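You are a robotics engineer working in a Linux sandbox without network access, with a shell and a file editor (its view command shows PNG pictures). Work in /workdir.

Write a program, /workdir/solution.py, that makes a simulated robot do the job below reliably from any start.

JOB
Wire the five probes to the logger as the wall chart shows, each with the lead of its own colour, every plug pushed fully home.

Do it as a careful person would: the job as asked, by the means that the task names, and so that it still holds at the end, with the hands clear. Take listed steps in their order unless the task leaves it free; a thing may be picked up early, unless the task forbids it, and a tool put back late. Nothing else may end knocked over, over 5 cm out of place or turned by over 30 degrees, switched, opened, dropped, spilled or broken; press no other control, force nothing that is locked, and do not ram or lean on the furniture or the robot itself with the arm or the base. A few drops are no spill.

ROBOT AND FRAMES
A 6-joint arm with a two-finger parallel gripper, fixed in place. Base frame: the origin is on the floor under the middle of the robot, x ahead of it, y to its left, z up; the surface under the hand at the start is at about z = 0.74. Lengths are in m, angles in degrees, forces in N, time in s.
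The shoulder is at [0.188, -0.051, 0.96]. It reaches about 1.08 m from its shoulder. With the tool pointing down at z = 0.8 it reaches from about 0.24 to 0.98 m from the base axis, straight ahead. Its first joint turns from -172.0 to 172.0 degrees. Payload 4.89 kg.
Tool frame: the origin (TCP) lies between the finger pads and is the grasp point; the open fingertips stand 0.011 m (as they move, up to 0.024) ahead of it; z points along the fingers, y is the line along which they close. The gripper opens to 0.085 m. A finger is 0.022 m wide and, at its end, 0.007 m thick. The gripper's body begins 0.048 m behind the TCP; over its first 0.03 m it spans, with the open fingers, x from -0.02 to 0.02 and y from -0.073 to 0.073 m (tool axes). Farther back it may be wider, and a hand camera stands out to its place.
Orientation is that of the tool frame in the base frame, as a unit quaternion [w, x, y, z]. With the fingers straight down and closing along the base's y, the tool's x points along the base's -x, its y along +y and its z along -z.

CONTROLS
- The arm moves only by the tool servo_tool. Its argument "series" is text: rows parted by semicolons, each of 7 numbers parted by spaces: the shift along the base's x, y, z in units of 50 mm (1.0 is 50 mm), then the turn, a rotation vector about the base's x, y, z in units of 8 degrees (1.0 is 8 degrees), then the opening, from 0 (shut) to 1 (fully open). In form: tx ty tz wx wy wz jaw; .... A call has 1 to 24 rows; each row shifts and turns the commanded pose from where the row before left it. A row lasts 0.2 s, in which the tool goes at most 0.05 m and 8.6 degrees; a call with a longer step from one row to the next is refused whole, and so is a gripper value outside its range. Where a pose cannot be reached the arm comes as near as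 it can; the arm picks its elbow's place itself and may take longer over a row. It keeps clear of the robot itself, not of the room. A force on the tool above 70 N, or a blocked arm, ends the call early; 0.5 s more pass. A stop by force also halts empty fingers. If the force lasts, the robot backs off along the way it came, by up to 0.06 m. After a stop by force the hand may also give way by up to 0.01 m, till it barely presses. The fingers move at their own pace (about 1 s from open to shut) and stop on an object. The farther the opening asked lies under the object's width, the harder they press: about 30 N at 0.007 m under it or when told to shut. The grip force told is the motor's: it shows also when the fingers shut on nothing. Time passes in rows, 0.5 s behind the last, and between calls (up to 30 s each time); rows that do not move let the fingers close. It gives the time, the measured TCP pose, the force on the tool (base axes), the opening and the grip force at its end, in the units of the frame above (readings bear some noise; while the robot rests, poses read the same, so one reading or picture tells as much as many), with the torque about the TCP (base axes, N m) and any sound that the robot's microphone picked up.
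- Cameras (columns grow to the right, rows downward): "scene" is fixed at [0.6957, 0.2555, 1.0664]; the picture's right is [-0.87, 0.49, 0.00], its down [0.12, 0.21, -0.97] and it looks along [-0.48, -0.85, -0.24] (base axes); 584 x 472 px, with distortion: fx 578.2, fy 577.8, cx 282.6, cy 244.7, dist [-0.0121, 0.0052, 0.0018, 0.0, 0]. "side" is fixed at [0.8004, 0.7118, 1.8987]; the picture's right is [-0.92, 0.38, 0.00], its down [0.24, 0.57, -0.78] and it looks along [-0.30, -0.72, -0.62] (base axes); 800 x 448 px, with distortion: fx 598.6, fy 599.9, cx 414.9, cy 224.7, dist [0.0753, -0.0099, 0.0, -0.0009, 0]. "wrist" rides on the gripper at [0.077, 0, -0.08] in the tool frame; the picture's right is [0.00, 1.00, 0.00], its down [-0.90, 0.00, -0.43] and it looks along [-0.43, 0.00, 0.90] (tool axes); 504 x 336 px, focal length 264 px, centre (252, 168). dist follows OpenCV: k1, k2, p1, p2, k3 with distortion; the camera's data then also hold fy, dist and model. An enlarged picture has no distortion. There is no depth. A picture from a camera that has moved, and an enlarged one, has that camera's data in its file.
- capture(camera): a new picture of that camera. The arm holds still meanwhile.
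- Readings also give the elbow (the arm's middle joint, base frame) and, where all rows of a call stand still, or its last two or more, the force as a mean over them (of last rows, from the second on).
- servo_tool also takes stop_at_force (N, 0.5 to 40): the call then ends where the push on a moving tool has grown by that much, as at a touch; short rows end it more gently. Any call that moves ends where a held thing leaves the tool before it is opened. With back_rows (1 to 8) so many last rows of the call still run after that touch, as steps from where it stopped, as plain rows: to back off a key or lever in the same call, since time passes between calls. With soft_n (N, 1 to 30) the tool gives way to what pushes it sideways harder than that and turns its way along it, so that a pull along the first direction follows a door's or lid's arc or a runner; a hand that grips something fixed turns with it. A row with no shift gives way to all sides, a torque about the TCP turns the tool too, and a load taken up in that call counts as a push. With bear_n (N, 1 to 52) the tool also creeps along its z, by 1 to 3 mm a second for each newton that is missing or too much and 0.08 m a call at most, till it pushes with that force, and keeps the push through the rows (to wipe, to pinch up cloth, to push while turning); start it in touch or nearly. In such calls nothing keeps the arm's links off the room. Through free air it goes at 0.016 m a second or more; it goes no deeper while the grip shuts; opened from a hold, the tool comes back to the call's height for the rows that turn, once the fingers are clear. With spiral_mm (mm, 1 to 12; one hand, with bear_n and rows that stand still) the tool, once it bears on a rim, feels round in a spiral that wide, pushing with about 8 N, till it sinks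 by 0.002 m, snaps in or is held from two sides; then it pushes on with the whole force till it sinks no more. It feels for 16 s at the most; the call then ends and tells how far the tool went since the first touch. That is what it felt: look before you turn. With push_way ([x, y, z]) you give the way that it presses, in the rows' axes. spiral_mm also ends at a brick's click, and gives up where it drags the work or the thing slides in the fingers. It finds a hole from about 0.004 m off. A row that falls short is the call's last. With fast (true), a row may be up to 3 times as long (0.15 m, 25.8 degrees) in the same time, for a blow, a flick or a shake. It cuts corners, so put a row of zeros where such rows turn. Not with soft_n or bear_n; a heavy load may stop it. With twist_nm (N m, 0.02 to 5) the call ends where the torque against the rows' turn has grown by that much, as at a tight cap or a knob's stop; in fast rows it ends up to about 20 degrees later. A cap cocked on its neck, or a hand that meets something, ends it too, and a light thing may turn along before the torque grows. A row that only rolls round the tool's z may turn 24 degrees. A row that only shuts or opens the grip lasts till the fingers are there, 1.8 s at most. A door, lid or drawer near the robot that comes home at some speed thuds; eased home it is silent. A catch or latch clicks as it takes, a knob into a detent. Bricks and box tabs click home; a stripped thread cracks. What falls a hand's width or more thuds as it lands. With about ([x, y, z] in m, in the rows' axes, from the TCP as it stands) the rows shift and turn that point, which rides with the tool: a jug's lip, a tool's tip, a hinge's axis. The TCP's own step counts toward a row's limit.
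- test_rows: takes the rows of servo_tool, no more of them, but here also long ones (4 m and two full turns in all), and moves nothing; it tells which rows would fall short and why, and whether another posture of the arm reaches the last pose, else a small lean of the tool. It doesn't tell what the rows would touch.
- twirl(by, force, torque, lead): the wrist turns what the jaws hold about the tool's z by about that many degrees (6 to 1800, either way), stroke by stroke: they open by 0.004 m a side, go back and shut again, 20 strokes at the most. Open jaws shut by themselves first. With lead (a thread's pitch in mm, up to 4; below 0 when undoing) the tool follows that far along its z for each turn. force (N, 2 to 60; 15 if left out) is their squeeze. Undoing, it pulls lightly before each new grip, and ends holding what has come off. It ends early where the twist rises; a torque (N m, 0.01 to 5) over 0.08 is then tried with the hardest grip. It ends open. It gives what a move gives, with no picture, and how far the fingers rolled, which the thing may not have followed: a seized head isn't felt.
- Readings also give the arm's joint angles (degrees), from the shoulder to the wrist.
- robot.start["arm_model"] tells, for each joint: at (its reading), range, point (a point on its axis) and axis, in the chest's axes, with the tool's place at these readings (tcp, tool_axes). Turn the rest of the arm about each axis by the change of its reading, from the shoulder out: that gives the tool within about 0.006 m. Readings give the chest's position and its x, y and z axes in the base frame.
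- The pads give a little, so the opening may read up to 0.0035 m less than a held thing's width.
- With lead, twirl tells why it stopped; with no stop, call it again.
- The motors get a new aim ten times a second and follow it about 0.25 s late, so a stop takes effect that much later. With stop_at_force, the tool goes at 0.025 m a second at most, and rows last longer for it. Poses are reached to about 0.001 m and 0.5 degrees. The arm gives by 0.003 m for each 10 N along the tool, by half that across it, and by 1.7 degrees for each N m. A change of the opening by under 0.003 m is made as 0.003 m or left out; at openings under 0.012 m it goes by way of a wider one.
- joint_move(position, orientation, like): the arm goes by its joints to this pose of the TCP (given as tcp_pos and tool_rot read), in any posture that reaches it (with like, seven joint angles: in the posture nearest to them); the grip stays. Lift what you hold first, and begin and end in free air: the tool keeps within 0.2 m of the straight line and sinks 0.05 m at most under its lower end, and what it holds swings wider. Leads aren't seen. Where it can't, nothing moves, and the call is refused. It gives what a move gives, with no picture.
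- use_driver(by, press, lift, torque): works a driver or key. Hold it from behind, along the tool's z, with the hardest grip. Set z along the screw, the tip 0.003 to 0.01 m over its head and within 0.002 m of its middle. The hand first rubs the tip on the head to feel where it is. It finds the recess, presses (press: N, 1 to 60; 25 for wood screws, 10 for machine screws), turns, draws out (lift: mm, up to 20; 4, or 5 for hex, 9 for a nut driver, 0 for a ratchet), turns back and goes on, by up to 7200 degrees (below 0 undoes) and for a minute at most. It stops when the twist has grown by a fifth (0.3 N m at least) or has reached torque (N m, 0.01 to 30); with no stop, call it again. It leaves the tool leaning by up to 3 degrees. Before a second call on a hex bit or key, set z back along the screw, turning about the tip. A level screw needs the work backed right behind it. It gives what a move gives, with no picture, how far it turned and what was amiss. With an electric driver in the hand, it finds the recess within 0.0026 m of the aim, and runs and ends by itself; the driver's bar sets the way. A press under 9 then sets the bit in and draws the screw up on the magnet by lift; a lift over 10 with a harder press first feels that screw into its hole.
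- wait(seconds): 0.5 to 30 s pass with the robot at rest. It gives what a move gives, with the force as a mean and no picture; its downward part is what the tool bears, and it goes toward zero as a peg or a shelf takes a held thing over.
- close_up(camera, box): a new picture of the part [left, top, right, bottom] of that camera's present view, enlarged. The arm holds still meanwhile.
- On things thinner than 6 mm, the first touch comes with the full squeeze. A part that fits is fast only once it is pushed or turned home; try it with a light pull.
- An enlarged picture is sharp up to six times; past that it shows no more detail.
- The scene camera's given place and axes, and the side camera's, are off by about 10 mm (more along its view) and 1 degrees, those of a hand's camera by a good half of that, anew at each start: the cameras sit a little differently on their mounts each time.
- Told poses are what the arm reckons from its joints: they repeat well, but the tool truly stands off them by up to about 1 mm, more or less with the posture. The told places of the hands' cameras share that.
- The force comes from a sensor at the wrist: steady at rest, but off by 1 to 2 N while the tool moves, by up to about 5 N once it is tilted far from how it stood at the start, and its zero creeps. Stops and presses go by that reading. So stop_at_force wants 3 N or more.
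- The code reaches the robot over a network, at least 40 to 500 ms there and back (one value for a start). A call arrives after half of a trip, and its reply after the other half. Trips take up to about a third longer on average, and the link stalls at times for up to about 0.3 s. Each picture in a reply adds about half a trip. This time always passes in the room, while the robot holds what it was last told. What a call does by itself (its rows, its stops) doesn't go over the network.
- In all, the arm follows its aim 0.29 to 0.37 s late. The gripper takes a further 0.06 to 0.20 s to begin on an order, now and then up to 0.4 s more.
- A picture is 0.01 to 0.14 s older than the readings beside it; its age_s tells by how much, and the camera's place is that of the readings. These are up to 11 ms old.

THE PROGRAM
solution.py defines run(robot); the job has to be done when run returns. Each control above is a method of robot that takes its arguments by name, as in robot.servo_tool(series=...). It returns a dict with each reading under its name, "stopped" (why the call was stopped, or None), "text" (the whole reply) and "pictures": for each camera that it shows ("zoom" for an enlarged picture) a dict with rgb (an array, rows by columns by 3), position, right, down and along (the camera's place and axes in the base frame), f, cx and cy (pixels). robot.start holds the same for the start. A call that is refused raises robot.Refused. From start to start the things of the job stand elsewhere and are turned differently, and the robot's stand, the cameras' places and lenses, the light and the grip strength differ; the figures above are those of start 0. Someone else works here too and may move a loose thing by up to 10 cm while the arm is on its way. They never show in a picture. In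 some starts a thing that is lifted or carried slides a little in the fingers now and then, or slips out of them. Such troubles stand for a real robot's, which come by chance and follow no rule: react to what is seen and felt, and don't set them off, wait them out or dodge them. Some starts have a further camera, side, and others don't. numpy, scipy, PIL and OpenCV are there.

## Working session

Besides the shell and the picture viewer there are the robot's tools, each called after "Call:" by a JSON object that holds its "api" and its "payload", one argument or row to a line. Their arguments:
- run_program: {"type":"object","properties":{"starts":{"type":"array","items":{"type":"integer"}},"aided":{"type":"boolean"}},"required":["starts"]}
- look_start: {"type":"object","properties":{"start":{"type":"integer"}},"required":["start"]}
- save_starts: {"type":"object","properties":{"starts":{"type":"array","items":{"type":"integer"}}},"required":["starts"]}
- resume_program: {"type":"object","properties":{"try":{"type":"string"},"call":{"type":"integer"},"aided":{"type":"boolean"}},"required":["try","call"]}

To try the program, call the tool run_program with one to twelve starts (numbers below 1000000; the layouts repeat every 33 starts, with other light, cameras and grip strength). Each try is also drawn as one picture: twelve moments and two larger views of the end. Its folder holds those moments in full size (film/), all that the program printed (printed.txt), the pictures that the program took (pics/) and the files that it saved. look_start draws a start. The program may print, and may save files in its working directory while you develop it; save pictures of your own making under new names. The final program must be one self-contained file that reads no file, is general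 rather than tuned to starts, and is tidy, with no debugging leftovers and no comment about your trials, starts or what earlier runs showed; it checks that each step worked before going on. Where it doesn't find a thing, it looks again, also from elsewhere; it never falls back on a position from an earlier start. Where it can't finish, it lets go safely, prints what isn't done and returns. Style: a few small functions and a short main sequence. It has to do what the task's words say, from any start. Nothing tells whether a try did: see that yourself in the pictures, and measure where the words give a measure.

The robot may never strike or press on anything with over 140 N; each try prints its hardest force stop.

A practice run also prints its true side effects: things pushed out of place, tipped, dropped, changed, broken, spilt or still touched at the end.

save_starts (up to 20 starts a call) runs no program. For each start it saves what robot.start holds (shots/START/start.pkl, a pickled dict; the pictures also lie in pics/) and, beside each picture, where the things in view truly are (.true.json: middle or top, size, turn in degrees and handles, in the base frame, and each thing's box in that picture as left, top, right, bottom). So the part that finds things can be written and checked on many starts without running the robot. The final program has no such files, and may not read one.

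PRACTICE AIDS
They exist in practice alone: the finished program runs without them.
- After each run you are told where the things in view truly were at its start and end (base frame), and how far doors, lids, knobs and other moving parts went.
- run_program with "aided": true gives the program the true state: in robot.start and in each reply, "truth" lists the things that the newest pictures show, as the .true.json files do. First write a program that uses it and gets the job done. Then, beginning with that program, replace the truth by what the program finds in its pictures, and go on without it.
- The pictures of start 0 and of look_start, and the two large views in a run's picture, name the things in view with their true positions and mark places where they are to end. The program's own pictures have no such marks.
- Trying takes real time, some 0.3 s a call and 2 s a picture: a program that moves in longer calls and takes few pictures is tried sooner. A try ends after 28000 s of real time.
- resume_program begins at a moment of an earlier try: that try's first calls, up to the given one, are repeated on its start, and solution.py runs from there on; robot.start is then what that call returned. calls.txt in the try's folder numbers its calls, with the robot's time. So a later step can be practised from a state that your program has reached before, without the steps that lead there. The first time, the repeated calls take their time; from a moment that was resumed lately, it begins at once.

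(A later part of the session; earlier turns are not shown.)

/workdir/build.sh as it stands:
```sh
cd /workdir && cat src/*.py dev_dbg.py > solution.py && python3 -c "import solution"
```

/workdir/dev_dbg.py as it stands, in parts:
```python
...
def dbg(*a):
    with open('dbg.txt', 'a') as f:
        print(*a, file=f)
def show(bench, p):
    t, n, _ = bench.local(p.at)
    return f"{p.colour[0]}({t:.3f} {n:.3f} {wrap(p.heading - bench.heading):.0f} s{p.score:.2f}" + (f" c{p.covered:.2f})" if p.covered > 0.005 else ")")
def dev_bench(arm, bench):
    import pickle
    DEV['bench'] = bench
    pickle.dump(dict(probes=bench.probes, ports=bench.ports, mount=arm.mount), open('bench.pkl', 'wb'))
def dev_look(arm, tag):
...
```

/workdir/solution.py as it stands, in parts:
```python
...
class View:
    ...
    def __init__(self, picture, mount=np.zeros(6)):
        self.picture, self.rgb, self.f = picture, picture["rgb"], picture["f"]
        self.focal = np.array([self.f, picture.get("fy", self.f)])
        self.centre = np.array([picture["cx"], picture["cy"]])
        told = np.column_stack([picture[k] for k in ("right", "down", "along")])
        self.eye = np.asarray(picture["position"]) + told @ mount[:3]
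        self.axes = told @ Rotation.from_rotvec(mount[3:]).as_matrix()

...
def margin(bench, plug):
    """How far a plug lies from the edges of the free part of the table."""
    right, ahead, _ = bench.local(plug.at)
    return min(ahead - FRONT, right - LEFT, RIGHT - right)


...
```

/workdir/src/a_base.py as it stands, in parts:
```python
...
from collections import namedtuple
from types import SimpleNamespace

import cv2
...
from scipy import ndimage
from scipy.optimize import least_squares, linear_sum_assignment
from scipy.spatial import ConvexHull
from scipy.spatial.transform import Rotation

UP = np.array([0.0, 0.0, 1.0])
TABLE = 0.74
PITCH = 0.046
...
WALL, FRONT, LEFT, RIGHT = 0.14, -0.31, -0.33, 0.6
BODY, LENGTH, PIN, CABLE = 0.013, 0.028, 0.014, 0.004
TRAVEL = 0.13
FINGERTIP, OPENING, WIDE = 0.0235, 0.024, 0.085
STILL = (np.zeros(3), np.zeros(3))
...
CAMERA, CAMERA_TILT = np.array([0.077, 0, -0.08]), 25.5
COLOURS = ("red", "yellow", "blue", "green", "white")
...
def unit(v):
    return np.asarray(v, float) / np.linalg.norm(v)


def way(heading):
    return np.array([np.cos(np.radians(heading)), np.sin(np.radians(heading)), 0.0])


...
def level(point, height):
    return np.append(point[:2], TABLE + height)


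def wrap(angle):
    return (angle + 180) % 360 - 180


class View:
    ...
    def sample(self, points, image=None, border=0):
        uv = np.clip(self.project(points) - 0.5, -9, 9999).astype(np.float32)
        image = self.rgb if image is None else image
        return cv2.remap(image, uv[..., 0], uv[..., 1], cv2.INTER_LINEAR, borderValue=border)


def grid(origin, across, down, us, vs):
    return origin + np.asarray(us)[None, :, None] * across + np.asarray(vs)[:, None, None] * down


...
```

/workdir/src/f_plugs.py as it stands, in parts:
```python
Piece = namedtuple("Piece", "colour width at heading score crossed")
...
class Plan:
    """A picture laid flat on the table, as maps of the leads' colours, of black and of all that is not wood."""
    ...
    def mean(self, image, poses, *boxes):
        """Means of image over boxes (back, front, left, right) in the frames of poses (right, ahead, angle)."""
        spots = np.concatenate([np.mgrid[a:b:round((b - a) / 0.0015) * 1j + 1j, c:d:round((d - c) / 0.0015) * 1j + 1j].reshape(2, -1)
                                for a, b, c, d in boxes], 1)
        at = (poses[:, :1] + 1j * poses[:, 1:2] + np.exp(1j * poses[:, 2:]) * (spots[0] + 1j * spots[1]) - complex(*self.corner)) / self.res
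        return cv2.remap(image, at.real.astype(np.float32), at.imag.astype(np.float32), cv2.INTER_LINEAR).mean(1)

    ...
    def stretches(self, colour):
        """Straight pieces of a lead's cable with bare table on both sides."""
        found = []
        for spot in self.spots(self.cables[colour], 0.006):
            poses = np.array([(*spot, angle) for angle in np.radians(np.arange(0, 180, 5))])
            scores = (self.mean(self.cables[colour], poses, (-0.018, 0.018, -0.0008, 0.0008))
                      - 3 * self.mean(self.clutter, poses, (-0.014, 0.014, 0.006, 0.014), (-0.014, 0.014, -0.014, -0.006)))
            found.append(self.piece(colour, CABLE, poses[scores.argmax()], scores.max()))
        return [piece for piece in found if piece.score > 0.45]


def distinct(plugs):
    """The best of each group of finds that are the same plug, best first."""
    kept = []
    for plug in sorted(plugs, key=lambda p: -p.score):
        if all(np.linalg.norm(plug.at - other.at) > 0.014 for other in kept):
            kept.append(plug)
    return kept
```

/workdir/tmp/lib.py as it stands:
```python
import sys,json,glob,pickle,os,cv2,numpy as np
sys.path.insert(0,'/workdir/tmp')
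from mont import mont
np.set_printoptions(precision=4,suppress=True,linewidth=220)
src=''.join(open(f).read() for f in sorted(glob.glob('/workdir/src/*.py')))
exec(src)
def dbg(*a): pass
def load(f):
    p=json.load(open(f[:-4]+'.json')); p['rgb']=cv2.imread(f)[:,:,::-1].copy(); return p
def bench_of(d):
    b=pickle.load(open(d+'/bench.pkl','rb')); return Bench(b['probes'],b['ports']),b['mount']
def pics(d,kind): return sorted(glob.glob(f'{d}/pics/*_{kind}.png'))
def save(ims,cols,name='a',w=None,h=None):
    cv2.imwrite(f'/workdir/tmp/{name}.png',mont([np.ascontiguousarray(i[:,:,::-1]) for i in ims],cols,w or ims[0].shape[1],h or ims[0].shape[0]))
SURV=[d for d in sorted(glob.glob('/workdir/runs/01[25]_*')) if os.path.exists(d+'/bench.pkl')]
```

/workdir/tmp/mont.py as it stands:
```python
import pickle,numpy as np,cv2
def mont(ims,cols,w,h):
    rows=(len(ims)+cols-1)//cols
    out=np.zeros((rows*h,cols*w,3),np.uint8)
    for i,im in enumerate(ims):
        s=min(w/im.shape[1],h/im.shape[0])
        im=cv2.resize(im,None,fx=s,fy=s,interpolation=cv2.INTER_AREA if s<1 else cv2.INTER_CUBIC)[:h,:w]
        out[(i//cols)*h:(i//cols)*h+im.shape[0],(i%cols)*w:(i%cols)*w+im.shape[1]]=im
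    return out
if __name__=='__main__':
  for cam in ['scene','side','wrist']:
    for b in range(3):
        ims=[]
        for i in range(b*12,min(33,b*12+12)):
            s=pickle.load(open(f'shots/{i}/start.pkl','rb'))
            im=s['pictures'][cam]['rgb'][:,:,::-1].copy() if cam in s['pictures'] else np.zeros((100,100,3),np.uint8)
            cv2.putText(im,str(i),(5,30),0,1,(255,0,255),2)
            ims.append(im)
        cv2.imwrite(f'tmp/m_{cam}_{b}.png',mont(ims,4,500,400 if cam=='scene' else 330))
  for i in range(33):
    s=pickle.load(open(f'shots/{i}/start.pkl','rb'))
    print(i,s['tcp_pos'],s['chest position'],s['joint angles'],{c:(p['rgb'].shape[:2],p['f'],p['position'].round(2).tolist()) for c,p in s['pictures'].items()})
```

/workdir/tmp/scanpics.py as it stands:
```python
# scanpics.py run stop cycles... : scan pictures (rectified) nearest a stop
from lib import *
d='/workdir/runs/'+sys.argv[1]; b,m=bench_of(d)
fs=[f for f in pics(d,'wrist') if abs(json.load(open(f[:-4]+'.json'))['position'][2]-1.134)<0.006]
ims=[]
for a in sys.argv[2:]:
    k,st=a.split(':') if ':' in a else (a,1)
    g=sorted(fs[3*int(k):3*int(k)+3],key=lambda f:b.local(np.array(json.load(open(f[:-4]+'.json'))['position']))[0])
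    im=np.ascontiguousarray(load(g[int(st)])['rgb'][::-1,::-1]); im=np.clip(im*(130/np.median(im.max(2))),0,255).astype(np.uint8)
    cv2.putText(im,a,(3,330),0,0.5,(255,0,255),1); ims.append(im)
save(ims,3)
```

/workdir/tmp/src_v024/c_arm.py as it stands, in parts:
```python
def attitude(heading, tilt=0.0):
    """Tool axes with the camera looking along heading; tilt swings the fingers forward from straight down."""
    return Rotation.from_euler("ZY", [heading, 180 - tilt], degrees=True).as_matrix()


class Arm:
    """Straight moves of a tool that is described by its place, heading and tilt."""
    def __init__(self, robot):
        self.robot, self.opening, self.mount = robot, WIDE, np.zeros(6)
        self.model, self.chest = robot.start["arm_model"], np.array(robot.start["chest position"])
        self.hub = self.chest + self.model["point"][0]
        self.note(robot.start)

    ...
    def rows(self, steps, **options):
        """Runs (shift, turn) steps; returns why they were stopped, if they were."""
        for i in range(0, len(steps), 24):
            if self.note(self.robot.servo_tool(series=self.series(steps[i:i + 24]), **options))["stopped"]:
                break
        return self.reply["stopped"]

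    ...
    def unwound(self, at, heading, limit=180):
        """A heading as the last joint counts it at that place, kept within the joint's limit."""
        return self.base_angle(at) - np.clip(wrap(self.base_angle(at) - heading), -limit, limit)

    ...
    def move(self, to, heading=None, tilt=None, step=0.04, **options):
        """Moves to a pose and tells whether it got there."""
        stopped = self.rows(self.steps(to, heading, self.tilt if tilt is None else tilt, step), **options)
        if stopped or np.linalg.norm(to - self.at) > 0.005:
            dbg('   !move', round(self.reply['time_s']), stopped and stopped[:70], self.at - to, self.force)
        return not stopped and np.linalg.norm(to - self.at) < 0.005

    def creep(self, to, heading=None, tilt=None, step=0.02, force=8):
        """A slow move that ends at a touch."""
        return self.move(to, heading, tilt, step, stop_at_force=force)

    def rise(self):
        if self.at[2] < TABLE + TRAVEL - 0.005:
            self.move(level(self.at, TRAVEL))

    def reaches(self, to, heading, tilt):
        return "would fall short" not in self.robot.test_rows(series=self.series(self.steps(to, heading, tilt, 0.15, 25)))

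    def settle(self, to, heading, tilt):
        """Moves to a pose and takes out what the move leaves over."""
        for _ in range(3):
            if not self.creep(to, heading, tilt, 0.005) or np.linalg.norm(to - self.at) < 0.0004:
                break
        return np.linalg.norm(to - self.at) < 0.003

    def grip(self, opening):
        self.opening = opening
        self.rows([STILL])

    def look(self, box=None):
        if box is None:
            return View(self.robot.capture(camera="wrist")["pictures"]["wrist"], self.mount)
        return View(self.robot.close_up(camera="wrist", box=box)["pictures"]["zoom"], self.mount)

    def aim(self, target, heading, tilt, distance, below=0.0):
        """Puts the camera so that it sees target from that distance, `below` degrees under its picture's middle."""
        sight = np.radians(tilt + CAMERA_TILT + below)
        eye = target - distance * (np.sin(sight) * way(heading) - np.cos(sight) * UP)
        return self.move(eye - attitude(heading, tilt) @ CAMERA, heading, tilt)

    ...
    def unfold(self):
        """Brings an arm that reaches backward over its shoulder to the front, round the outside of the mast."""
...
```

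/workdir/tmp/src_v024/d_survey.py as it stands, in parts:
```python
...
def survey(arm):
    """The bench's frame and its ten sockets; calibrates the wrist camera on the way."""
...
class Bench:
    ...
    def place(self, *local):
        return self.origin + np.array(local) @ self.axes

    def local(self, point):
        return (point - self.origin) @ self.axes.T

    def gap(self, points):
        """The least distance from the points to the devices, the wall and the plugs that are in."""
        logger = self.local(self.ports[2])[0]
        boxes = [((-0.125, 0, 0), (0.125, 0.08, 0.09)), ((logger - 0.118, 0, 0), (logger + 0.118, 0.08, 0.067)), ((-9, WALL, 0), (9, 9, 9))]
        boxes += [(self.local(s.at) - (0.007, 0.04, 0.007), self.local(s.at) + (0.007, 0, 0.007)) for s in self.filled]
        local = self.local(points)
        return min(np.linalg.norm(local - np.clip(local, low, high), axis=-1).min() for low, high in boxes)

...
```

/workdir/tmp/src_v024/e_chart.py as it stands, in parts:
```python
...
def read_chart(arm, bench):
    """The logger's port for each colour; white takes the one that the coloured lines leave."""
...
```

```bash
cd /workdir && cat > src/g_handle.py <<'E'


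Socket = namedtuple("Socket", "colour name at")
Grasp = namedtuple("Grasp", "at heading tilt opening width")


def grasp_of(arm, piece, tilt):
    """A grasp of a plug's body, or of a cable, by its sides."""
    heading = arm.unwound(piece.at, piece.heading, 172)
    tips = piece.at + (tilt / 7000 - 0.004) * way(heading) + (0.008 * np.sin(np.radians(tilt)) - 0.002) * UP
    return Grasp(tips - FINGERTIP * attitude(heading, tilt)[:, 2], heading, tilt, piece.width + 0.011, piece.width)


def has_room(bench, grasp, least=0.004):
    """Whether the hand and its camera can come down to a grasp."""
    hand = [(x * wide, y * (span + grasp.opening / 2), FINGERTIP - up)
            for up, wide, span in HAND for x in (-1, 0, 1) for y in np.linspace(-1, 1, 9)]
    hand += list(CAMERA + list(itertools.product((-0.018, 0.018), repeat=3)))
    hand = grasp.at + hand @ attitude(grasp.heading, grasp.tilt).T
    return all(bench.gap(hand + up * UP) > least for up in (0, 0.02, 0.04, 0.06))


def reachable(arm, grasp):
    return all(arm.reaches(at, grasp.heading, grasp.tilt) for at in (grasp.at, level(grasp.at, TRAVEL)))


def first_grasp(arm, bench, pieces, least):
    """The first of the pieces that can be grasped, with its grasp."""
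    for piece in pieces:
        for grasp in (grasp_of(arm, piece, tilt) for tilt in (0, 10, 20, 30)):
            if has_room(bench, grasp, least) and reachable(arm, grasp):
                return piece, grasp
    return None, None


def take(arm, grasp, slack=0.0015):
    """Comes down, grips and tells whether the fingers hold something of the right width."""
    arm.opening = grasp.opening
    arm.move(level(grasp.at, 0.1), grasp.heading, grasp.tilt)
    if arm.creep(grasp.at + 0.012 * UP):
        arm.settle(grasp.at, grasp.heading, grasp.tilt)
    if np.linalg.norm(arm.at - grasp.at) < 0.006:
        arm.grip(0)
        dbg('  grip', round(arm.reply['time_s']), arm.width, arm.force, round((arm.at - grasp.at)[2] * 1000, 1))
        if abs(arm.width - grasp.width) < slack:
            arm.held = arm.width
            return True
    let_go(arm, grasp.opening)
    return False


def let_go(arm, opening):
    arm.grip(opening)
    arm.creep(arm.at + 0.02 * UP, force=15)
    arm.rise()


def pick(arm, bench, pieces):
    """Looks closer at the first piece that can be grasped and takes it; gives it with its grasp, or None twice."""
    piece, grasp = first_grasp(arm, bench, pieces, 0.007)
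    dbg('PICK', piece and show(bench, piece), grasp and grasp.tilt)
    if not piece:
        return None, None
    arm.opening = OPENING
    arm.move(level(grasp.at, TRAVEL), grasp.heading, grasp.tilt)
    right, ahead, _ = bench.local(piece.at)
    plan = Plan(arm.look(), bench, (right - 0.09, right + 0.09), (ahead - 0.09, ahead + 0.09), 0.0005)
    seen = plan.plugs(piece.colour) if piece.width == BODY else plan.stretches(piece.colour)
    same = [p for p in nearest(seen, piece.at) if np.linalg.norm(p.at - piece.at) < 0.025 and abs(wrap(p.heading - piece.heading)) < 30]
    dbg('  closer', [show(bench, p) for p in same[:2]])
    piece, grasp = first_grasp(arm, bench, same, 0.003)
    return (piece, grasp) if piece and take(arm, grasp, 0.0015 if piece.width == BODY else 0.003) else (None, None)


def nearest(pieces, point):
    return sorted(pieces, key=lambda piece: np.linalg.norm((piece.at - point)[:2]))


def bare_spots(bench, plans, goal):
    """Places on the table for a plug, those that are bare and near goal first."""
    spots = []
    for plan in plans:
        poses = np.mgrid[plan.corner[0] + 0.07:plan.corner[0] + 0.38:0.02, -0.24:-0.11:0.02, 0:1].reshape(3, -1).T
        litter = plan.mean(plan.clutter, poses, (-0.045, 0.045, -0.045, 0.045), (-0.025, 0.025, -0.025, 0.025))
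        spots += [(bench.place(*pose), share) for pose, share in zip(poses, litter) if -0.22 < pose[0] < 0.42]
    return [at for at, share in sorted(spots, key=lambda spot: np.linalg.norm((spot[0] - goal)[:2]) + 1.5 * spot[1])]


def set_down(arm, bench, plans, grasp, tail):
    """Lifts what is held till the plug that lies at tail from it is free, and lays that plug on a bare place."""
    low, high = grasp.at[2] - TABLE + 0.001, 0.06 + 1.2 * np.linalg.norm(tail)
    ends = [grasp._replace(at=level(spot - tail, low), heading=arm.heading) for spot in bare_spots(bench, plans, arm.at + tail)]
    ends = [end for end in ends if has_room(bench, end, 0.015) and bench.margin(end.at) > 0.04]
    end = next((end.at for end in ends[:30:2] if reachable(arm, end)), grasp.at)
    dbg('  set down', bench.local(end), bench.axes @ tail)
    if bench.gap(level(arm.at, 0.03)) < 0.07:
        arm.creep(level(arm.at + 0.15 * (end - arm.at), 0.12), force=5)
    for to in (level(arm.at, max(high, arm.at[2] - TABLE)), level(end + tail / 2, high), end + 0.03 * UP):
        arm.creep(to, tilt=grasp.tilt, force=5)
    arm.creep(level(arm.at, low), step=0.005, force=5)
    let_go(arm, grasp.opening)


def hoist(arm, bench, plans, socket):
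    """Lifts the held plug till its whole lead hangs free of the others, and lowers the far plug onto a bare place."""
    goal = bench.place(bench.local(socket.at)[0] + 0.2, -0.22, 0)
    right, ahead, _ = bench.local(arm.at)
    tops = [level(spot + 0.06 * bench.ahead, HOIST) for spot in bare_spots(bench, plans, goal) if np.linalg.norm(spot - socket.at) < 0.38]
    top = next((at for at in tops[:30:2] if arm.reaches(at, bench.heading, -25)), tops[0])
    dbg('  hoist', bench.local(top - 0.06 * bench.ahead))
    if (arm.creep(bench.place(right, min(ahead + 0.01, max(ahead - 0.02, -0.1)), 0.15), force=5)
            and arm.creep(bench.place(np.clip(right, -0.2, 0.3), -0.14, HOIST), bench.heading, -25, force=5)):
        arm.move(top, step=0.015)
        dev_snap(arm)
        arm.creep(top - 0.12 * UP)
    arm.move(level(socket.at - 0.08 * bench.ahead, 0.15), bench.heading, 0, step=0.02)


def carry(arm, bench, grasp, before):
    """Brings the held plug round the devices to a place before its socket; False if it snags or slips out."""
    above = level(before - 0.035 * bench.ahead, 0.11)
    route = [(above, bench.heading), (before, bench.heading)]
    if arm.at[2] < TABLE + 0.1:
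        right, ahead, _ = bench.local(0.75 * arm.at + 0.25 * above)
        route = [(arm.at + 0.03 * UP, None), (bench.place(right, np.clip(ahead, -0.15, -0.09), 0.11), None)] + route
    return all(arm.holds() and arm.creep(to, heading, grasp.tilt, force=6) for to, heading in route) and arm.holds()


def push_home(arm, bench):
    """Pushes the held plug on, lets go and tells whether it snapped in."""
    arm.creep(arm.at + 0.026 * bench.ahead, step=0.0015, force=40)
    snapped = "snap" in arm.reply.get("heard", "")
    dbg('  push', snapped, round(bench.local(arm.at)[1] * 1000, 1), bench.axes @ arm.force, round(arm.tilt, 1))
    for _ in range(6):
        if arm.force @ bench.ahead < -6:
            arm.move(arm.at - 0.003 * bench.ahead)
    let_go(arm, OPENING)
    return snapped


def reseat(arm, bench, socket, out):
    """Grips a plug in its socket by the boot and pushes on its shoulders; False if there is none."""
    boot = Piece(socket.colour, BOOT, socket.at - (LENGTH + max(out, 0) + 0.011) * bench.ahead, bench.heading, 1, 0)
    grasp = grasp_of(arm, boot, 0)
    arm.opening = grasp.opening
    arm.move(level(grasp.at, TRAVEL), bench.heading, 0)
    if not take(arm, grasp, 0.005):
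        return False
    push_home(arm, bench)
    return True


def insert(arm, bench, grasp, tip, socket):
    """Carries the held plug to its socket, feels for the hole and pushes; False if the pin did not go in."""
    mouth = socket.at - attitude(bench.heading, grasp.tilt) @ tip
    if not carry(arm, bench, grasp, mouth - 0.008 * bench.ahead):
        return False
    dev_look(arm, 'before')
    arm.settle(mouth - 0.004 * bench.ahead, bench.heading, grasp.tilt)
    arm.rows([STILL] * 3, bear_n=12, spiral_mm=6, push_way=bench.ahead.tolist())
    depth = (arm.at + arm.axes @ tip - socket.at) @ bench.ahead
    dbg('  spiral', bench.axes @ (arm.at + arm.axes @ tip - socket.at) * 1000, (arm.reply['stopped'] or '')[17:60], arm.reply.get('heard'))
    if depth < 0.005 or not arm.holds():
        arm.creep(arm.at - 0.025 * bench.ahead, step=0.005, force=20)
        return False
    if not push_home(arm, bench):
        reseat(arm, bench, socket, 0.003)
    return True


def stands_out(view, bench, socket, res=0.0002):
    """How far a socket's plug stands out from home, by where its black boot begins; None if none is seen."""
    outs = np.arange(-0.009, 0.02, res)
    strip = view.sample(grid(socket.at + 0.004 * UP - LENGTH * bench.ahead, bench.right, -bench.ahead, (-0.001, 0, 0.001), outs))
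    light = np.log(strip.max(2).mean(1) + 8)
    drop = np.convolve(light, np.repeat((-0.04, 0.04), 25), "valid")
    dbg('  out', socket.name, round(outs[25 + drop.argmax()] * 1000, 1), round(drop.max(), 2))
    return outs[25 + drop.argmax()] if drop.max() > 0.4 else None


def inspect(arm, bench):
    """The filled sockets whose plugs are not seen fully home, with how far they stand out."""
    doubtful = {}
    for row in (bench.probes, bench.ports):
        arm.rise()
        arm.opening = WIDE
        arm.aim(row[2] - LENGTH * bench.ahead, bench.heading, -15, 0.24)
        view = arm.look([126, 84, 378, 252])
        for socket in bench.filled:
            if np.linalg.norm(socket.at - row[2]) < 2.5 * PITCH:
                out = stands_out(view, bench, socket)
                if out is None or abs(out) > 0.0015:
                    doubtful[socket.name] = out or 0.0
    return doubtful
E
cat > src/h_work.py <<'E'


def scan(arm, bench, shift):
    """Plans of the whole table; shift picks other viewpoints."""
    arm.rise()
    arm.opening = WIDE
    aside, ahead = ((0, -0.125), (-0.07, -0.07), (0.05, -0.17))[shift % 3]
    stops, plans = [-0.17 + aside, 0.13 + aside, 0.43 + aside], []
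    for across in stops if bench.local(arm.at)[0] < stops[1] else stops[::-1]:
        arm.move(bench.place(across, ahead, 0.3), bench.heading, -12)
        plans.append(Plan(arm.look(), bench, (across - 0.22, across + 0.22), (FRONT - 0.03, WALL - 0.02), 0.001))
    return plans


def loose_plugs(bench, plans, colour, count):
    """The plugs of a colour that lie on the table, those that no cable crosses first."""
    plugs = distinct([plug for plan in plans for plug in plan.plugs(colour) if colour != "white" or bench.margin(plug.at) > 0.01])
    return sorted(plugs[:count], key=lambda plug: 2 * plug.crossed - plug.score - min(bench.gap(plug.at), 0.1))


def haul(arm, bench, plans, socket, plugs, tries):
    """Pinches a lead's cable near a plug that cannot be grasped, or is not seen, and lays that end elsewhere."""
    cable = [piece for plan in plans for piece in plan.stretches(socket.colour) if bench.margin(piece.at) > 0]
    if plugs:
        plug = plugs[tries // 3 % len(plugs)]
        cable = nearest(cable, plug.at - 0.055 * way(plug.heading))
    else:
        cable = nearest(cable, bench.probes[COLOURS.index(socket.colour)])[::-1]
    piece, grasp = pick(arm, bench, cable[tries // 3 * 4:])
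    if piece:
        set_down(arm, bench, plans, grasp, (plug.at - piece.at) * [1, 1, 0] if plugs else 0.1 * unit(piece.at - bench.origin) * [1, 1, 0])


def wire_one(arm, bench, empty, failures):
    """Looks the table over and plugs in, or at least frees, one plug; leads that lie before the devices come first."""
    plans = scan(arm, bench, sum(failures.values()))
    sockets = {c: [s for s in empty if s.colour == c] for c in COLOURS}
    plugs = {c: loose_plugs(bench, plans, c, len(sockets[c])) for c in COLOURS if sockets[c]}
    dbg('SCAN', round(arm.reply['time_s']), [show(bench, p) for c in plugs for p in plugs[c]])
    middle = bench.place(0.1, -0.05, 0)
    colour = min(plugs, key=lambda c: len(sockets[c]) + 0.3 * (failures[c] // 6)
                 + max([np.linalg.norm(p.at - middle) for p in plugs[c]], default=0))
    socket, tries = sockets[colour][0], failures[colour]
    failures[colour] += 1
    if tries % 3 == 2 or plugs[colour] and not first_grasp(arm, bench, plugs[colour], 0.007)[0]:
        haul(arm, bench, plans, socket, plugs[colour], tries)
        failures[colour] += -failures[colour] % 3
        return
    plug, grasp = pick(arm, bench, plugs[colour][::-1 if tries % 3 else 1])
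    if not plug:
        return
    tip = arm.axes.T @ (plug.at + (LENGTH / 2 + PIN) * way(arm.heading) - arm.at) * [1, 0, 1]
    if len(sockets[colour]) == 2:
        hoist(arm, bench, plans, socket)
    if insert(arm, bench, grasp, tip, socket):
        bench.filled.append(socket)
        failures[colour] = 0
    elif arm.holds():
        set_down(arm, bench, plans, grasp, np.zeros(3))
    else:
        let_go(arm, OPENING)


def wire_all(arm, bench, sockets):
    """Fills the sockets and checks them; gives the names of those that are not right."""
    failures, pushed = dict.fromkeys(COLOURS, 0), []
    for _ in range(CYCLES):
        empty = [s for s in sockets if s.name not in [f.name for f in bench.filled]]
        if empty:
            wire_one(arm, bench, empty, failures)
            continue
        doubtful = inspect(arm, bench)
        again = [s for s in sockets if s.name in doubtful and pushed.count(s.name) < 2]
        if not again:
            return list(doubtful)
        for socket in again:
            pushed.append(socket.name)
            if not reseat(arm, bench, socket, doubtful[socket.name]):
                bench.filled = [s for s in bench.filled if s is not socket]
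    return [s.name for s in empty] + list(inspect(arm, bench))


def run(robot):
    arm = Arm(robot)
    arm.unfold()
    bench = survey(arm)
    dev_bench(arm, bench)
    ports = read_chart(arm, bench)
    sockets = [Socket(c, f"the {c} probe", at) for c, at in zip(COLOURS, bench.probes)]
    sockets += [Socket(c, f"port {n}", bench.ports[n - 1]) for c, n in ports.items()]
    undone = wire_all(arm, bench, sockets)
    print("Not done: " + ", ".join(undone) if undone else "All ten plugs are home.")
E
python3 - <<'E'
s=open('src/a_base.py').read()
s=s.replace("BODY, LENGTH, PIN, CABLE = 0.013, 0.028, 0.014, 0.004","BODY, LENGTH, PIN, BOOT, CABLE = 0.013, 0.028, 0.014, 0.007, 0.004")
s=s.replace("TRAVEL = 0.13\n","TRAVEL, HOIST = 0.13, 0.58\nCYCLES = 24\n")
s=s.replace("STILL = ","""HAND = [(0, 0.011, 0.007), (0.018, 0.011, 0.01), (0.035, 0.011, 0.014), (0.043, 0.02, 0.028), (0.055, 0.02, 0.036),
        (0.07, 0.02, 0.043), (0.08, 0.02, 0.049), (0.09, 0.02, 0.054)]
STILL = """)
s=s.replace("from types import SimpleNamespace\n","").replace(", linear_sum_assignment","").replace("from scipy.spatial import ConvexHull\n","")
open('src/a_base.py','w').write(s)
s=open('src/c_arm.py').read()
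s=s.replace("self.robot, self.opening, self.mount = robot, WIDE, np.zeros(6)","self.robot, self.opening, self.held, self.mount = robot, WIDE, 0.0, np.zeros(6)")
s=s.replace('''    def look(self''','''    def holds(self):
        return abs(self.width - self.held) < 0.0015

    def look(self''')
open('src/c_arm.py','w').write(s)
s=open('src/d_survey.py').read()
s=s.replace('''    def gap(self''','''    def margin(self, point):
        """How far a point lies inside the edges of the free part of the table."""
        right, ahead, _ = self.local(point)
        return min(ahead - FRONT, right - LEFT, RIGHT - right)

    def gap(self''')
open('src/d_survey.py','w').write(s)
s=open('src/f_plugs.py').read()
s=s.replace('''            found.append(self.piece(colour, CABLE, poses[scores.argmax()], scores.max()))''','''            found += [self.piece(colour, CABLE, poses[scores.argmax()] + (0, 0, turn), scores.max()) for turn in (0, np.pi)]''')
open('src/f_plugs.py','w').write(s)
s=open('dev_dbg.py').read()
s=s.replace("p.covered","p.crossed").replace('f"{p.colour[0]}(','f"{p.colour[0]}{\'~\' * (p.width < 0.01)}(')
s+='''def dev_snap(arm):
    if 'truth' in arm.robot.start:
        arm.robot.capture(camera='scene')
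'''
open('dev_dbg.py','w').write(s)
E
cat > tmp/show.py <<'E'
import sys,re
d=sys.argv[1]; a=int(sys.argv[2]) if len(sys.argv)>2 else 0; b=int(sys.argv[3]) if len(sys.argv)>3 else 999
cyc=[]; outs=[]
for l in open(d+'/dbg.txt'):
    l=re.sub(r'\s+',' ',l.strip()).replace("'","").replace('[ ','[').replace(' ]',']').replace('stopped in row ','r')
    l=re.sub(r': the force on the tool changed by as much as was as\w*','F',l).replace('it sank and bears again, or is held from t','sank')
    l=re.sub(r'(\d\.\d)\d+(?=[ \]])',r'\1',l) if l.startswith(('push','spiral')) else re.sub(r'(\d\.\d\d\d)\d+(?=[ \]])',r'\1',l) if l.startswith(('!move','set','hoist')) else l
    if l.startswith('out'): outs.append(l); continue
    if l.startswith('push') and cyc[-1][-1].startswith('!move'): cyc[-1].pop()
    if l.startswith('SCAN') or not cyc: cyc.append([])
    cyc[-1].append(l)
n=0; oks=[]
for i,c in enumerate(cyc):
    if not a<=i<=b: continue
    ok=any(l.startswith('push True') for l in c) and not any(l.startswith(('set','!move','push False')) for l in c)
    if ok and len(sys.argv)<=2: oks.append(f"{i}:"+[l[5] for l in c if l.startswith('PICK')][0])
    else: print(i,' | '.join(c if len(sys.argv)>2 else [c[0].split('[')[0]]+c[1:]))
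print('OK',*oks)
vals=[(float(l.split()[-2]),float(l.split()[-1]),l) for l in outs]
if vals: print('outs',len(vals),min(v[0] for v in vals),max(v[0] for v in vals),min(v[1] for v in vals),[v[2] for v in vals if abs(v[0])>1.2 or v[1]<0.6])
print(open(d+'/printed.txt').read()[-300:].strip())
E
sh build.sh
```

```text
(no output)
```

Call:
{"api": "run_program", "payload": {
  "starts": [0,21],
  "aided": true
}}

```text
start 0: the program ran to its end; ended at 932 s after 580 calls; force stops 0; side effects: none; picture: runs/027_start0/film.png
truly, at the start (base frame, m): red lead middle [0.206, -0.447, 0.744]; red plug middle [0.167, -0.609, 0.746], turned 84.0 degrees; red plug middle [0.145, -0.553, 0.747], turned 70.0 degrees; yellow lead middle [0.154, -0.464, 0.751]; yellow plug middle [0.205, -0.329, 0.746], turned -56.0 degrees; yellow plug middle [0.231, -0.384, 0.746], turned -39.0 degrees; blue lead middle [0.545, -0.254, 0.743]; blue plug middle [0.378, -0.243, 0.746], turned 171.0 degrees; blue plug middle [0.429, -0.211, 0.746], turned 143.0 degrees; green lead middle [0.065, -0.732, 0.743]; green plug middle [-0.032, -0.601, 0.746], turned 139.0 degrees; green plug middle [0.027, -0.611, 0.746], turned 109.0 degrees; white lead middle [0.286, -0.439, 0.744]; white plug middle [0.422, -0.348, 0.746], turned 87.0 degrees; white plug middle [0.407, -0.4, 0.746], turned 99.0 degrees; clipboard middle [-0.141, -0.877, 0.749], turned -131.0 degrees
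truly, at the end (base frame, m): red lead middle [0.32, -0.376, 0.766]; red plug middle [0.243, -0.581, 0.774], turned -132.0 degrees; red plug middle [0.48, -0.343, 0.801], turned -87.0 degrees; yellow lead middle [0.267, -0.461, 0.77]; yellow plug middle [0.448, -0.376, 0.801], turned -129.0 degrees; yellow plug middle [0.178, -0.646, 0.774], turned 22.0 degrees; blue lead middle [0.275, -0.372, 0.759]; blue plug middle [0.416, -0.409, 0.801], turned 57.0 degrees; blue plug middle [0.276, -0.549, 0.774], turned 81.0 degrees; green lead middle [0.19, -0.481, 0.77]; green plug middle [0.383, -0.441, 0.801], turned 114.0 degrees; green plug middle [0.146, -0.679, 0.774], turned -79.0 degrees; white lead middle [0.362, -0.325, 0.777]; white plug middle [0.351, -0.474, 0.801], turned 23.0 degrees; white plug middle [0.426, -0.264, 0.761], turned 167.0 degrees
Not done: port 3

start 21: the program ran to its end; ended at 882 s after 483 calls; force stops 0; side effects: none; picture: runs/027_start21/film.png
truly, at the start (base frame, m): red lead middle [0.169, -0.51, 0.743]; red plug middle [0.111, -0.666, 0.746], turned -126.0 degrees; red plug middle [0.095, -0.608, 0.746], turned -112.0 degrees; yellow lead middle [0.279, -0.565, 0.79]; yellow plug middle [0.315, -0.425, 0.747], turned -119.0 degrees; yellow plug middle [0.329, -0.483, 0.746], turned 128.0 degrees; blue lead middle [0.471, -0.241, 0.743]; blue plug middle [0.337, -0.14, 0.746], turned 131.0 degrees; blue plug middle [0.395, -0.157, 0.746], turned 94.0 degrees; green lead middle [-0.016, -0.773, 0.743]; green plug middle [-0.13, -0.651, 0.746], turned 128.0 degrees; green plug middle [-0.077, -0.679, 0.746], turned 69.0 degrees; white lead middle [0.309, -0.407, 0.743]; white plug middle [0.354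, -0.301, 0.746], turned 110.0 degrees; white plug middle [0.375, -0.357, 0.746], turned -93.0 degrees
truly, at the end (base frame, m): red lead middle [0.298, -0.389, 0.767]; red plug middle [0.243, -0.581, 0.774], turned 42.0 degrees; red plug middle [0.481, -0.344, 0.801], turned -128.0 degrees; yellow lead middle [0.265, -0.461, 0.756]; yellow plug middle [0.448, -0.376, 0.801], turned -129.0 degrees; yellow plug middle [0.178, -0.646, 0.774], turned 45.0 degrees; blue lead middle [0.278, -0.45, 0.776]; blue plug middle [0.276, -0.549, 0.774], turned -135.0 degrees; blue plug middle [0.416, -0.409, 0.801], turned -141.0 degrees; green lead middle [0.208, -0.496, 0.774]; green plug middle [0.383, -0.441, 0.801], turned 142.0 degrees; green plug middle [0.146, -0.679, 0.774], turned -70.0 degrees; white lead middle [0.202, -0.476, 0.758]; white plug middle [0.351, -0.474, 0.801], turned -69.0 degrees; white plug middle [0.211, -0.614, 0.774], turned 68.0 degrees
All ten plugs are home.
```

```bash
cd /workdir; for s in 0 21; do python3 tmp/show.py runs/027_start$s | cut -c1-420; echo; done; python3 tmp/scanpics.py 027_start0 $(seq 0 14)
```

```text
0 SCAN 34  | PICK w~(0.006 -0.067 70 s0.90) 10 | closer [w~(0.007 -0.066 75 s0.99), w~(-0.005 -0.063 75 s0.92)] | grip 49 0.0031 [0. 0.4 8.1] 0.9 | set down [0.035 -0.136 0.025] [-0.055 0.016 0.]
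5 SCAN 344  | PICK r(0.281 -0.108 -71 s0.84) 0 | closer [r(0.285 -0.107 -74 s0.70)] | grip 361 0.0139 [5.3 -5.3 5.2] 0.3 | hoist [0.1 -0.22 0.58] | !move 365 r5F [-0.003 0.003 -0.056] [2.5 -2.1 -1.8] | hand before [-3.2 -0.6 21.2] 89 0 | spiral [-2.0 12.8 0.3] sank None | push True -10.0 [-1.0 -4.4 3.1] -3.3
7 SCAN 444  | PICK b(-0.004 -0.109 -116 s0.89) 0 | closer [b(-0.006 -0.113 -120 s0.73)] | grip 458 0.0129 [0.1 0.2 0.2] 0.2 | hoist [0.2 -0.22 0.58] | !move 468 r4F [0.024 -0.024 -0.373] [-0.1 -2.2 -3.5] | hand before [-2.9 0.2 21.1] 91 0 | spiral [-0.5 12.8 -0.2] sank None | push True -12.1 [0.6 -5.5 3.5] -4.4
11 SCAN 715  | PICK w~(-0.084 -0.058 10 s0.83) 20 | closer []
12 SCAN 725  | PICK w~(-0.078 -0.074 35 s0.77 c0.03) 20 | closer []
13 SCAN 737  | PICK None None
14 SCAN 745  | PICK None None
15 SCAN 752  | PICK w~(-0.055 -0.118 -25 s0.61) 0 | closer [w~(-0.056 -0.120 -25 s0.68), w~(-0.062 -0.136 -15 s0.79)] | !move 764 r3F [0.000 0.000 0.004] [0.8 0.6 2.3] | grip 765 0.002 [-0.4 0.2 3.2] 4.3 | set down [-0.168 -0.172 0.024] [0.058 0.052 0.] | !move 772 r7F [0.001 0.000 -0.003] [2.3 -0.3 -2.4] | !move 774 r3F [-0.020 -0.037 -0.001] [2.1 -2.8 -3.] | !move 777 r3F [-0.016 -0.053 0.067] [-0.4 -4. -1.6] | !mo
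16 SCAN 793  | PICK w~(-0.059 -0.093 40 s0.99) 0 | closer [w~(-0.052 -0.091 35 s0.98), w~(-0.043 -0.104 35 s0.66 c0.07)] | grip 808 0.0024 [-0.1 0.6 5.6] 0.6 | set down [-0.192 -0.144 0.024] [0.052 0.024 0.]
17 SCAN 836  | PICK w(-0.113 -0.080 -62 s0.94) 0 | closer []
18 SCAN 849  | PICK w~(-0.126 -0.122 75 s0.97) 0 | closer [w~(-0.133 -0.114 70 s0.91), w~(-0.140 -0.112 65 s0.79)] | grip 868 0.0007 [1.3 2.9 6.1] 0.2
19 SCAN 881  | PICK w(-0.109 -0.104 123 s0.79) 0 | closer []
20 SCAN 896  | PICK w(-0.104 -0.106 115 s0.83) 0 | closer []
21 SCAN 911  | PICK None None
22 SCAN 918  | PICK w(-0.109 -0.104 123 s0.79) 0 | closer []
OK 1:w 2:w 3:y 4:y 6:r 8:b 9:g 10:g
outs 19 -0.8 7.0 0.08 ['out port 3 7.0 0.08']
Not done: port 3

0 SCAN 39  | PICK y~(0.113 -0.063 -80 s0.58 c0.10) 30 | closer [y~(0.128 -0.058 -80 s0.56 c0.06)] | !move 52 r3F [-0. -0.000 0.005] [-0.8 -0.5 3.3] | grip 53 0.0028 [1.4 -2.1 3.] 5.5 | set down [0.123 -0.106 0.025] [-0.043 -0.013 0.] | !move 68 r7F [0.000 0. 0.001] [-1. -1.1 1.4]
4 SCAN 314  | PICK w(0.241 -0.234 -62 s0.71) 0 | closer [w(0.243 -0.231 -69 s0.55)] | grip 330 0.0176 [0.1 0.2 0.6] 0.8
5 SCAN 344  | PICK w(0.231 -0.238 -63 s0.85) 0 | closer []
6 SCAN 359  | PICK w~(0.152 -0.214 -80 s0.69) 0 | closer [w~(0.144 -0.215 -80 s0.93), w~(0.160 -0.212 -80 s0.73)] | !move 372 r3F [-0.000 0.000 0.001] [-0.3 -0.5 0.6] | grip 374 0.0032 [-0.2 -0.6 0.5] 1.3 | set down [0.195 -0.221 0.024] [0.094 -0.018 0.]
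12 SCAN 757  | PICK g(0.559 -0.227 157 s0.91) 20 | closer [g(0.557 -0.230 154 s0.91)] | grip 780 0.0132 [-0.1 -0.3 -0.5] 0.1 | hoist [0.24 -0.22 0.58] | !move 790 None [-0.001 0.000 -0.015] [0.2 -0.4 -0.8] | hand before [-1.9 0.4 23.2] 91 10 | spiral [1.2 12.4 -0.3] sank None | push True -14.1 [0.2 -3.8 2.3] 5.1
OK 1:y 2:y 3:w 7:w 8:r 9:r 10:b 11:b 13:g
outs 10 -0.8 0.2 0.84 []
All ten plugs are home.
```

View /workdir/tmp/a.png

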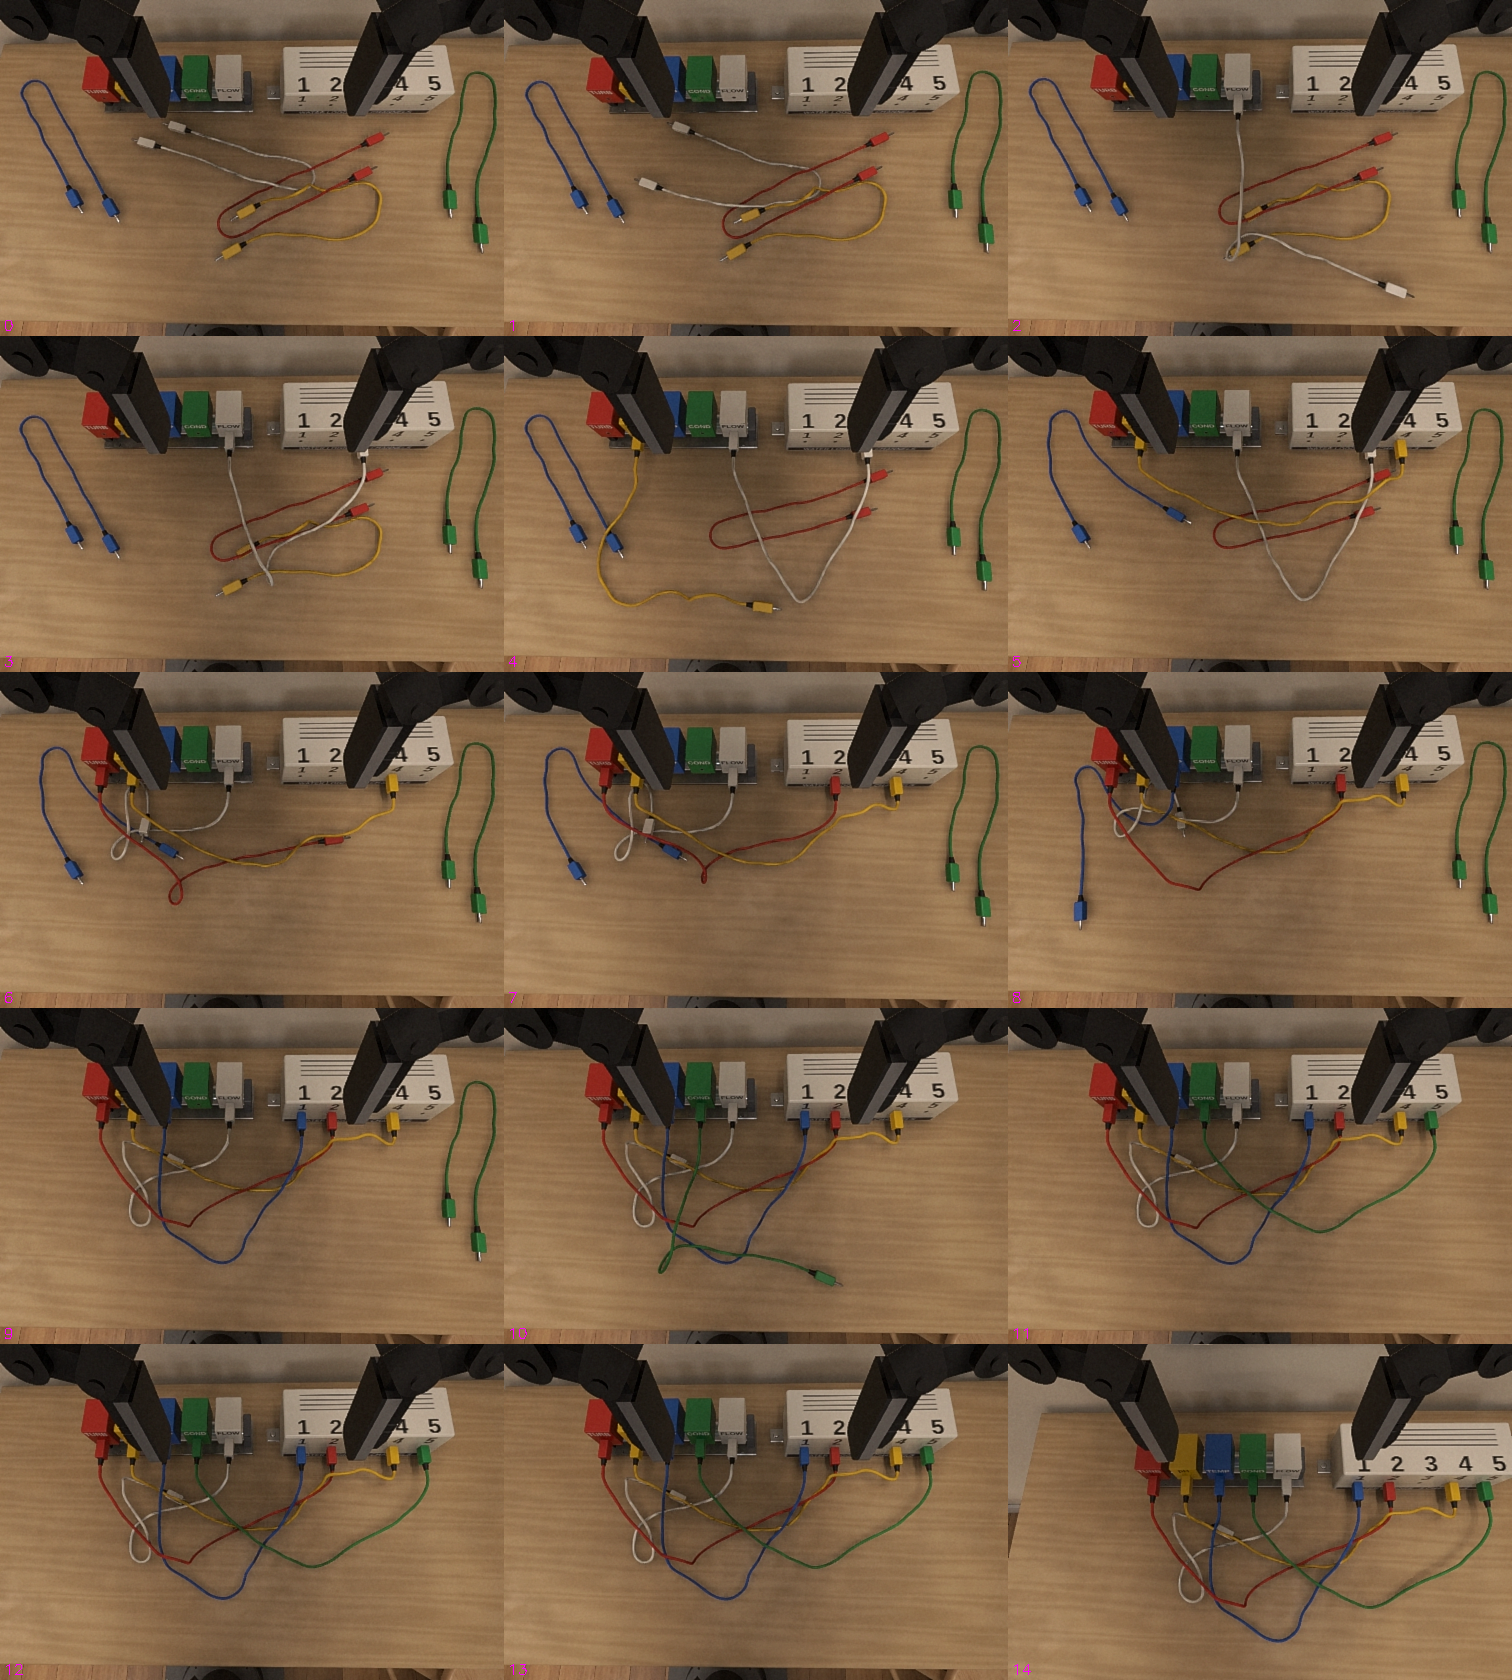

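```bash
cd /workdir && python3 - <<'E'
import os,glob,json
for d in ('runs/027_start0','runs/027_start21','runs/024_start5'):
    fs=sorted(glob.glob(d+'/pics/*.png')); t=[os.path.getmtime(f) for f in fs]
    print(d,len(fs),round(max(t)-min(t)), round(os.path.getmtime(d+'/film.png')-os.path.getmtime(d+'/solution.py')))
E
cat > tmp/hovers.py <<'E'
# hovers.py run k... : k-th low wrist pictures (hover looks)
from lib import *
d='/workdir/runs/'+sys.argv[1]; b,m=bench_of(d)
fs=[]; cyc=-1; n=0
for f in pics(d,'wrist')[1:]:
    z=json.load(open(f[:-4]+'.json'))['position'][2]
    if abs(z-1.134)<0.006: n+=1; cyc=(n-1)//3
    elif z<0.98 and cyc>=0: fs.append((cyc,f))
ims=[]
for c,f in fs:
    if len(sys.argv)<=2 or str(c) in sys.argv[2:]:
        im=load(f)['rgb']; im=np.ascontiguousarray(np.clip(im*(130/np.median(im.max(2))),0,255).astype(np.uint8)[20:260,92:412])
        im=cv2.resize(im,None,fx=1.5,fy=1.5,interpolation=cv2.INTER_CUBIC)
        cv2.putText(im,str(c),(3,14),0,0.6,(255,0,255),2); ims.append(im)
save(ims,4)
E
cd tmp; python3 hovers.py 027_start0 0 5 7 11 15 16 17 18 19 20; cp a.png b.png; python3 hovers.py 027_start21 0 4 5 6
```

```text
runs/027_start0 123 0 -1798181217
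runs/027_start21 89 0 -1798181218
runs/024_start5 95 0 -1798178207
```

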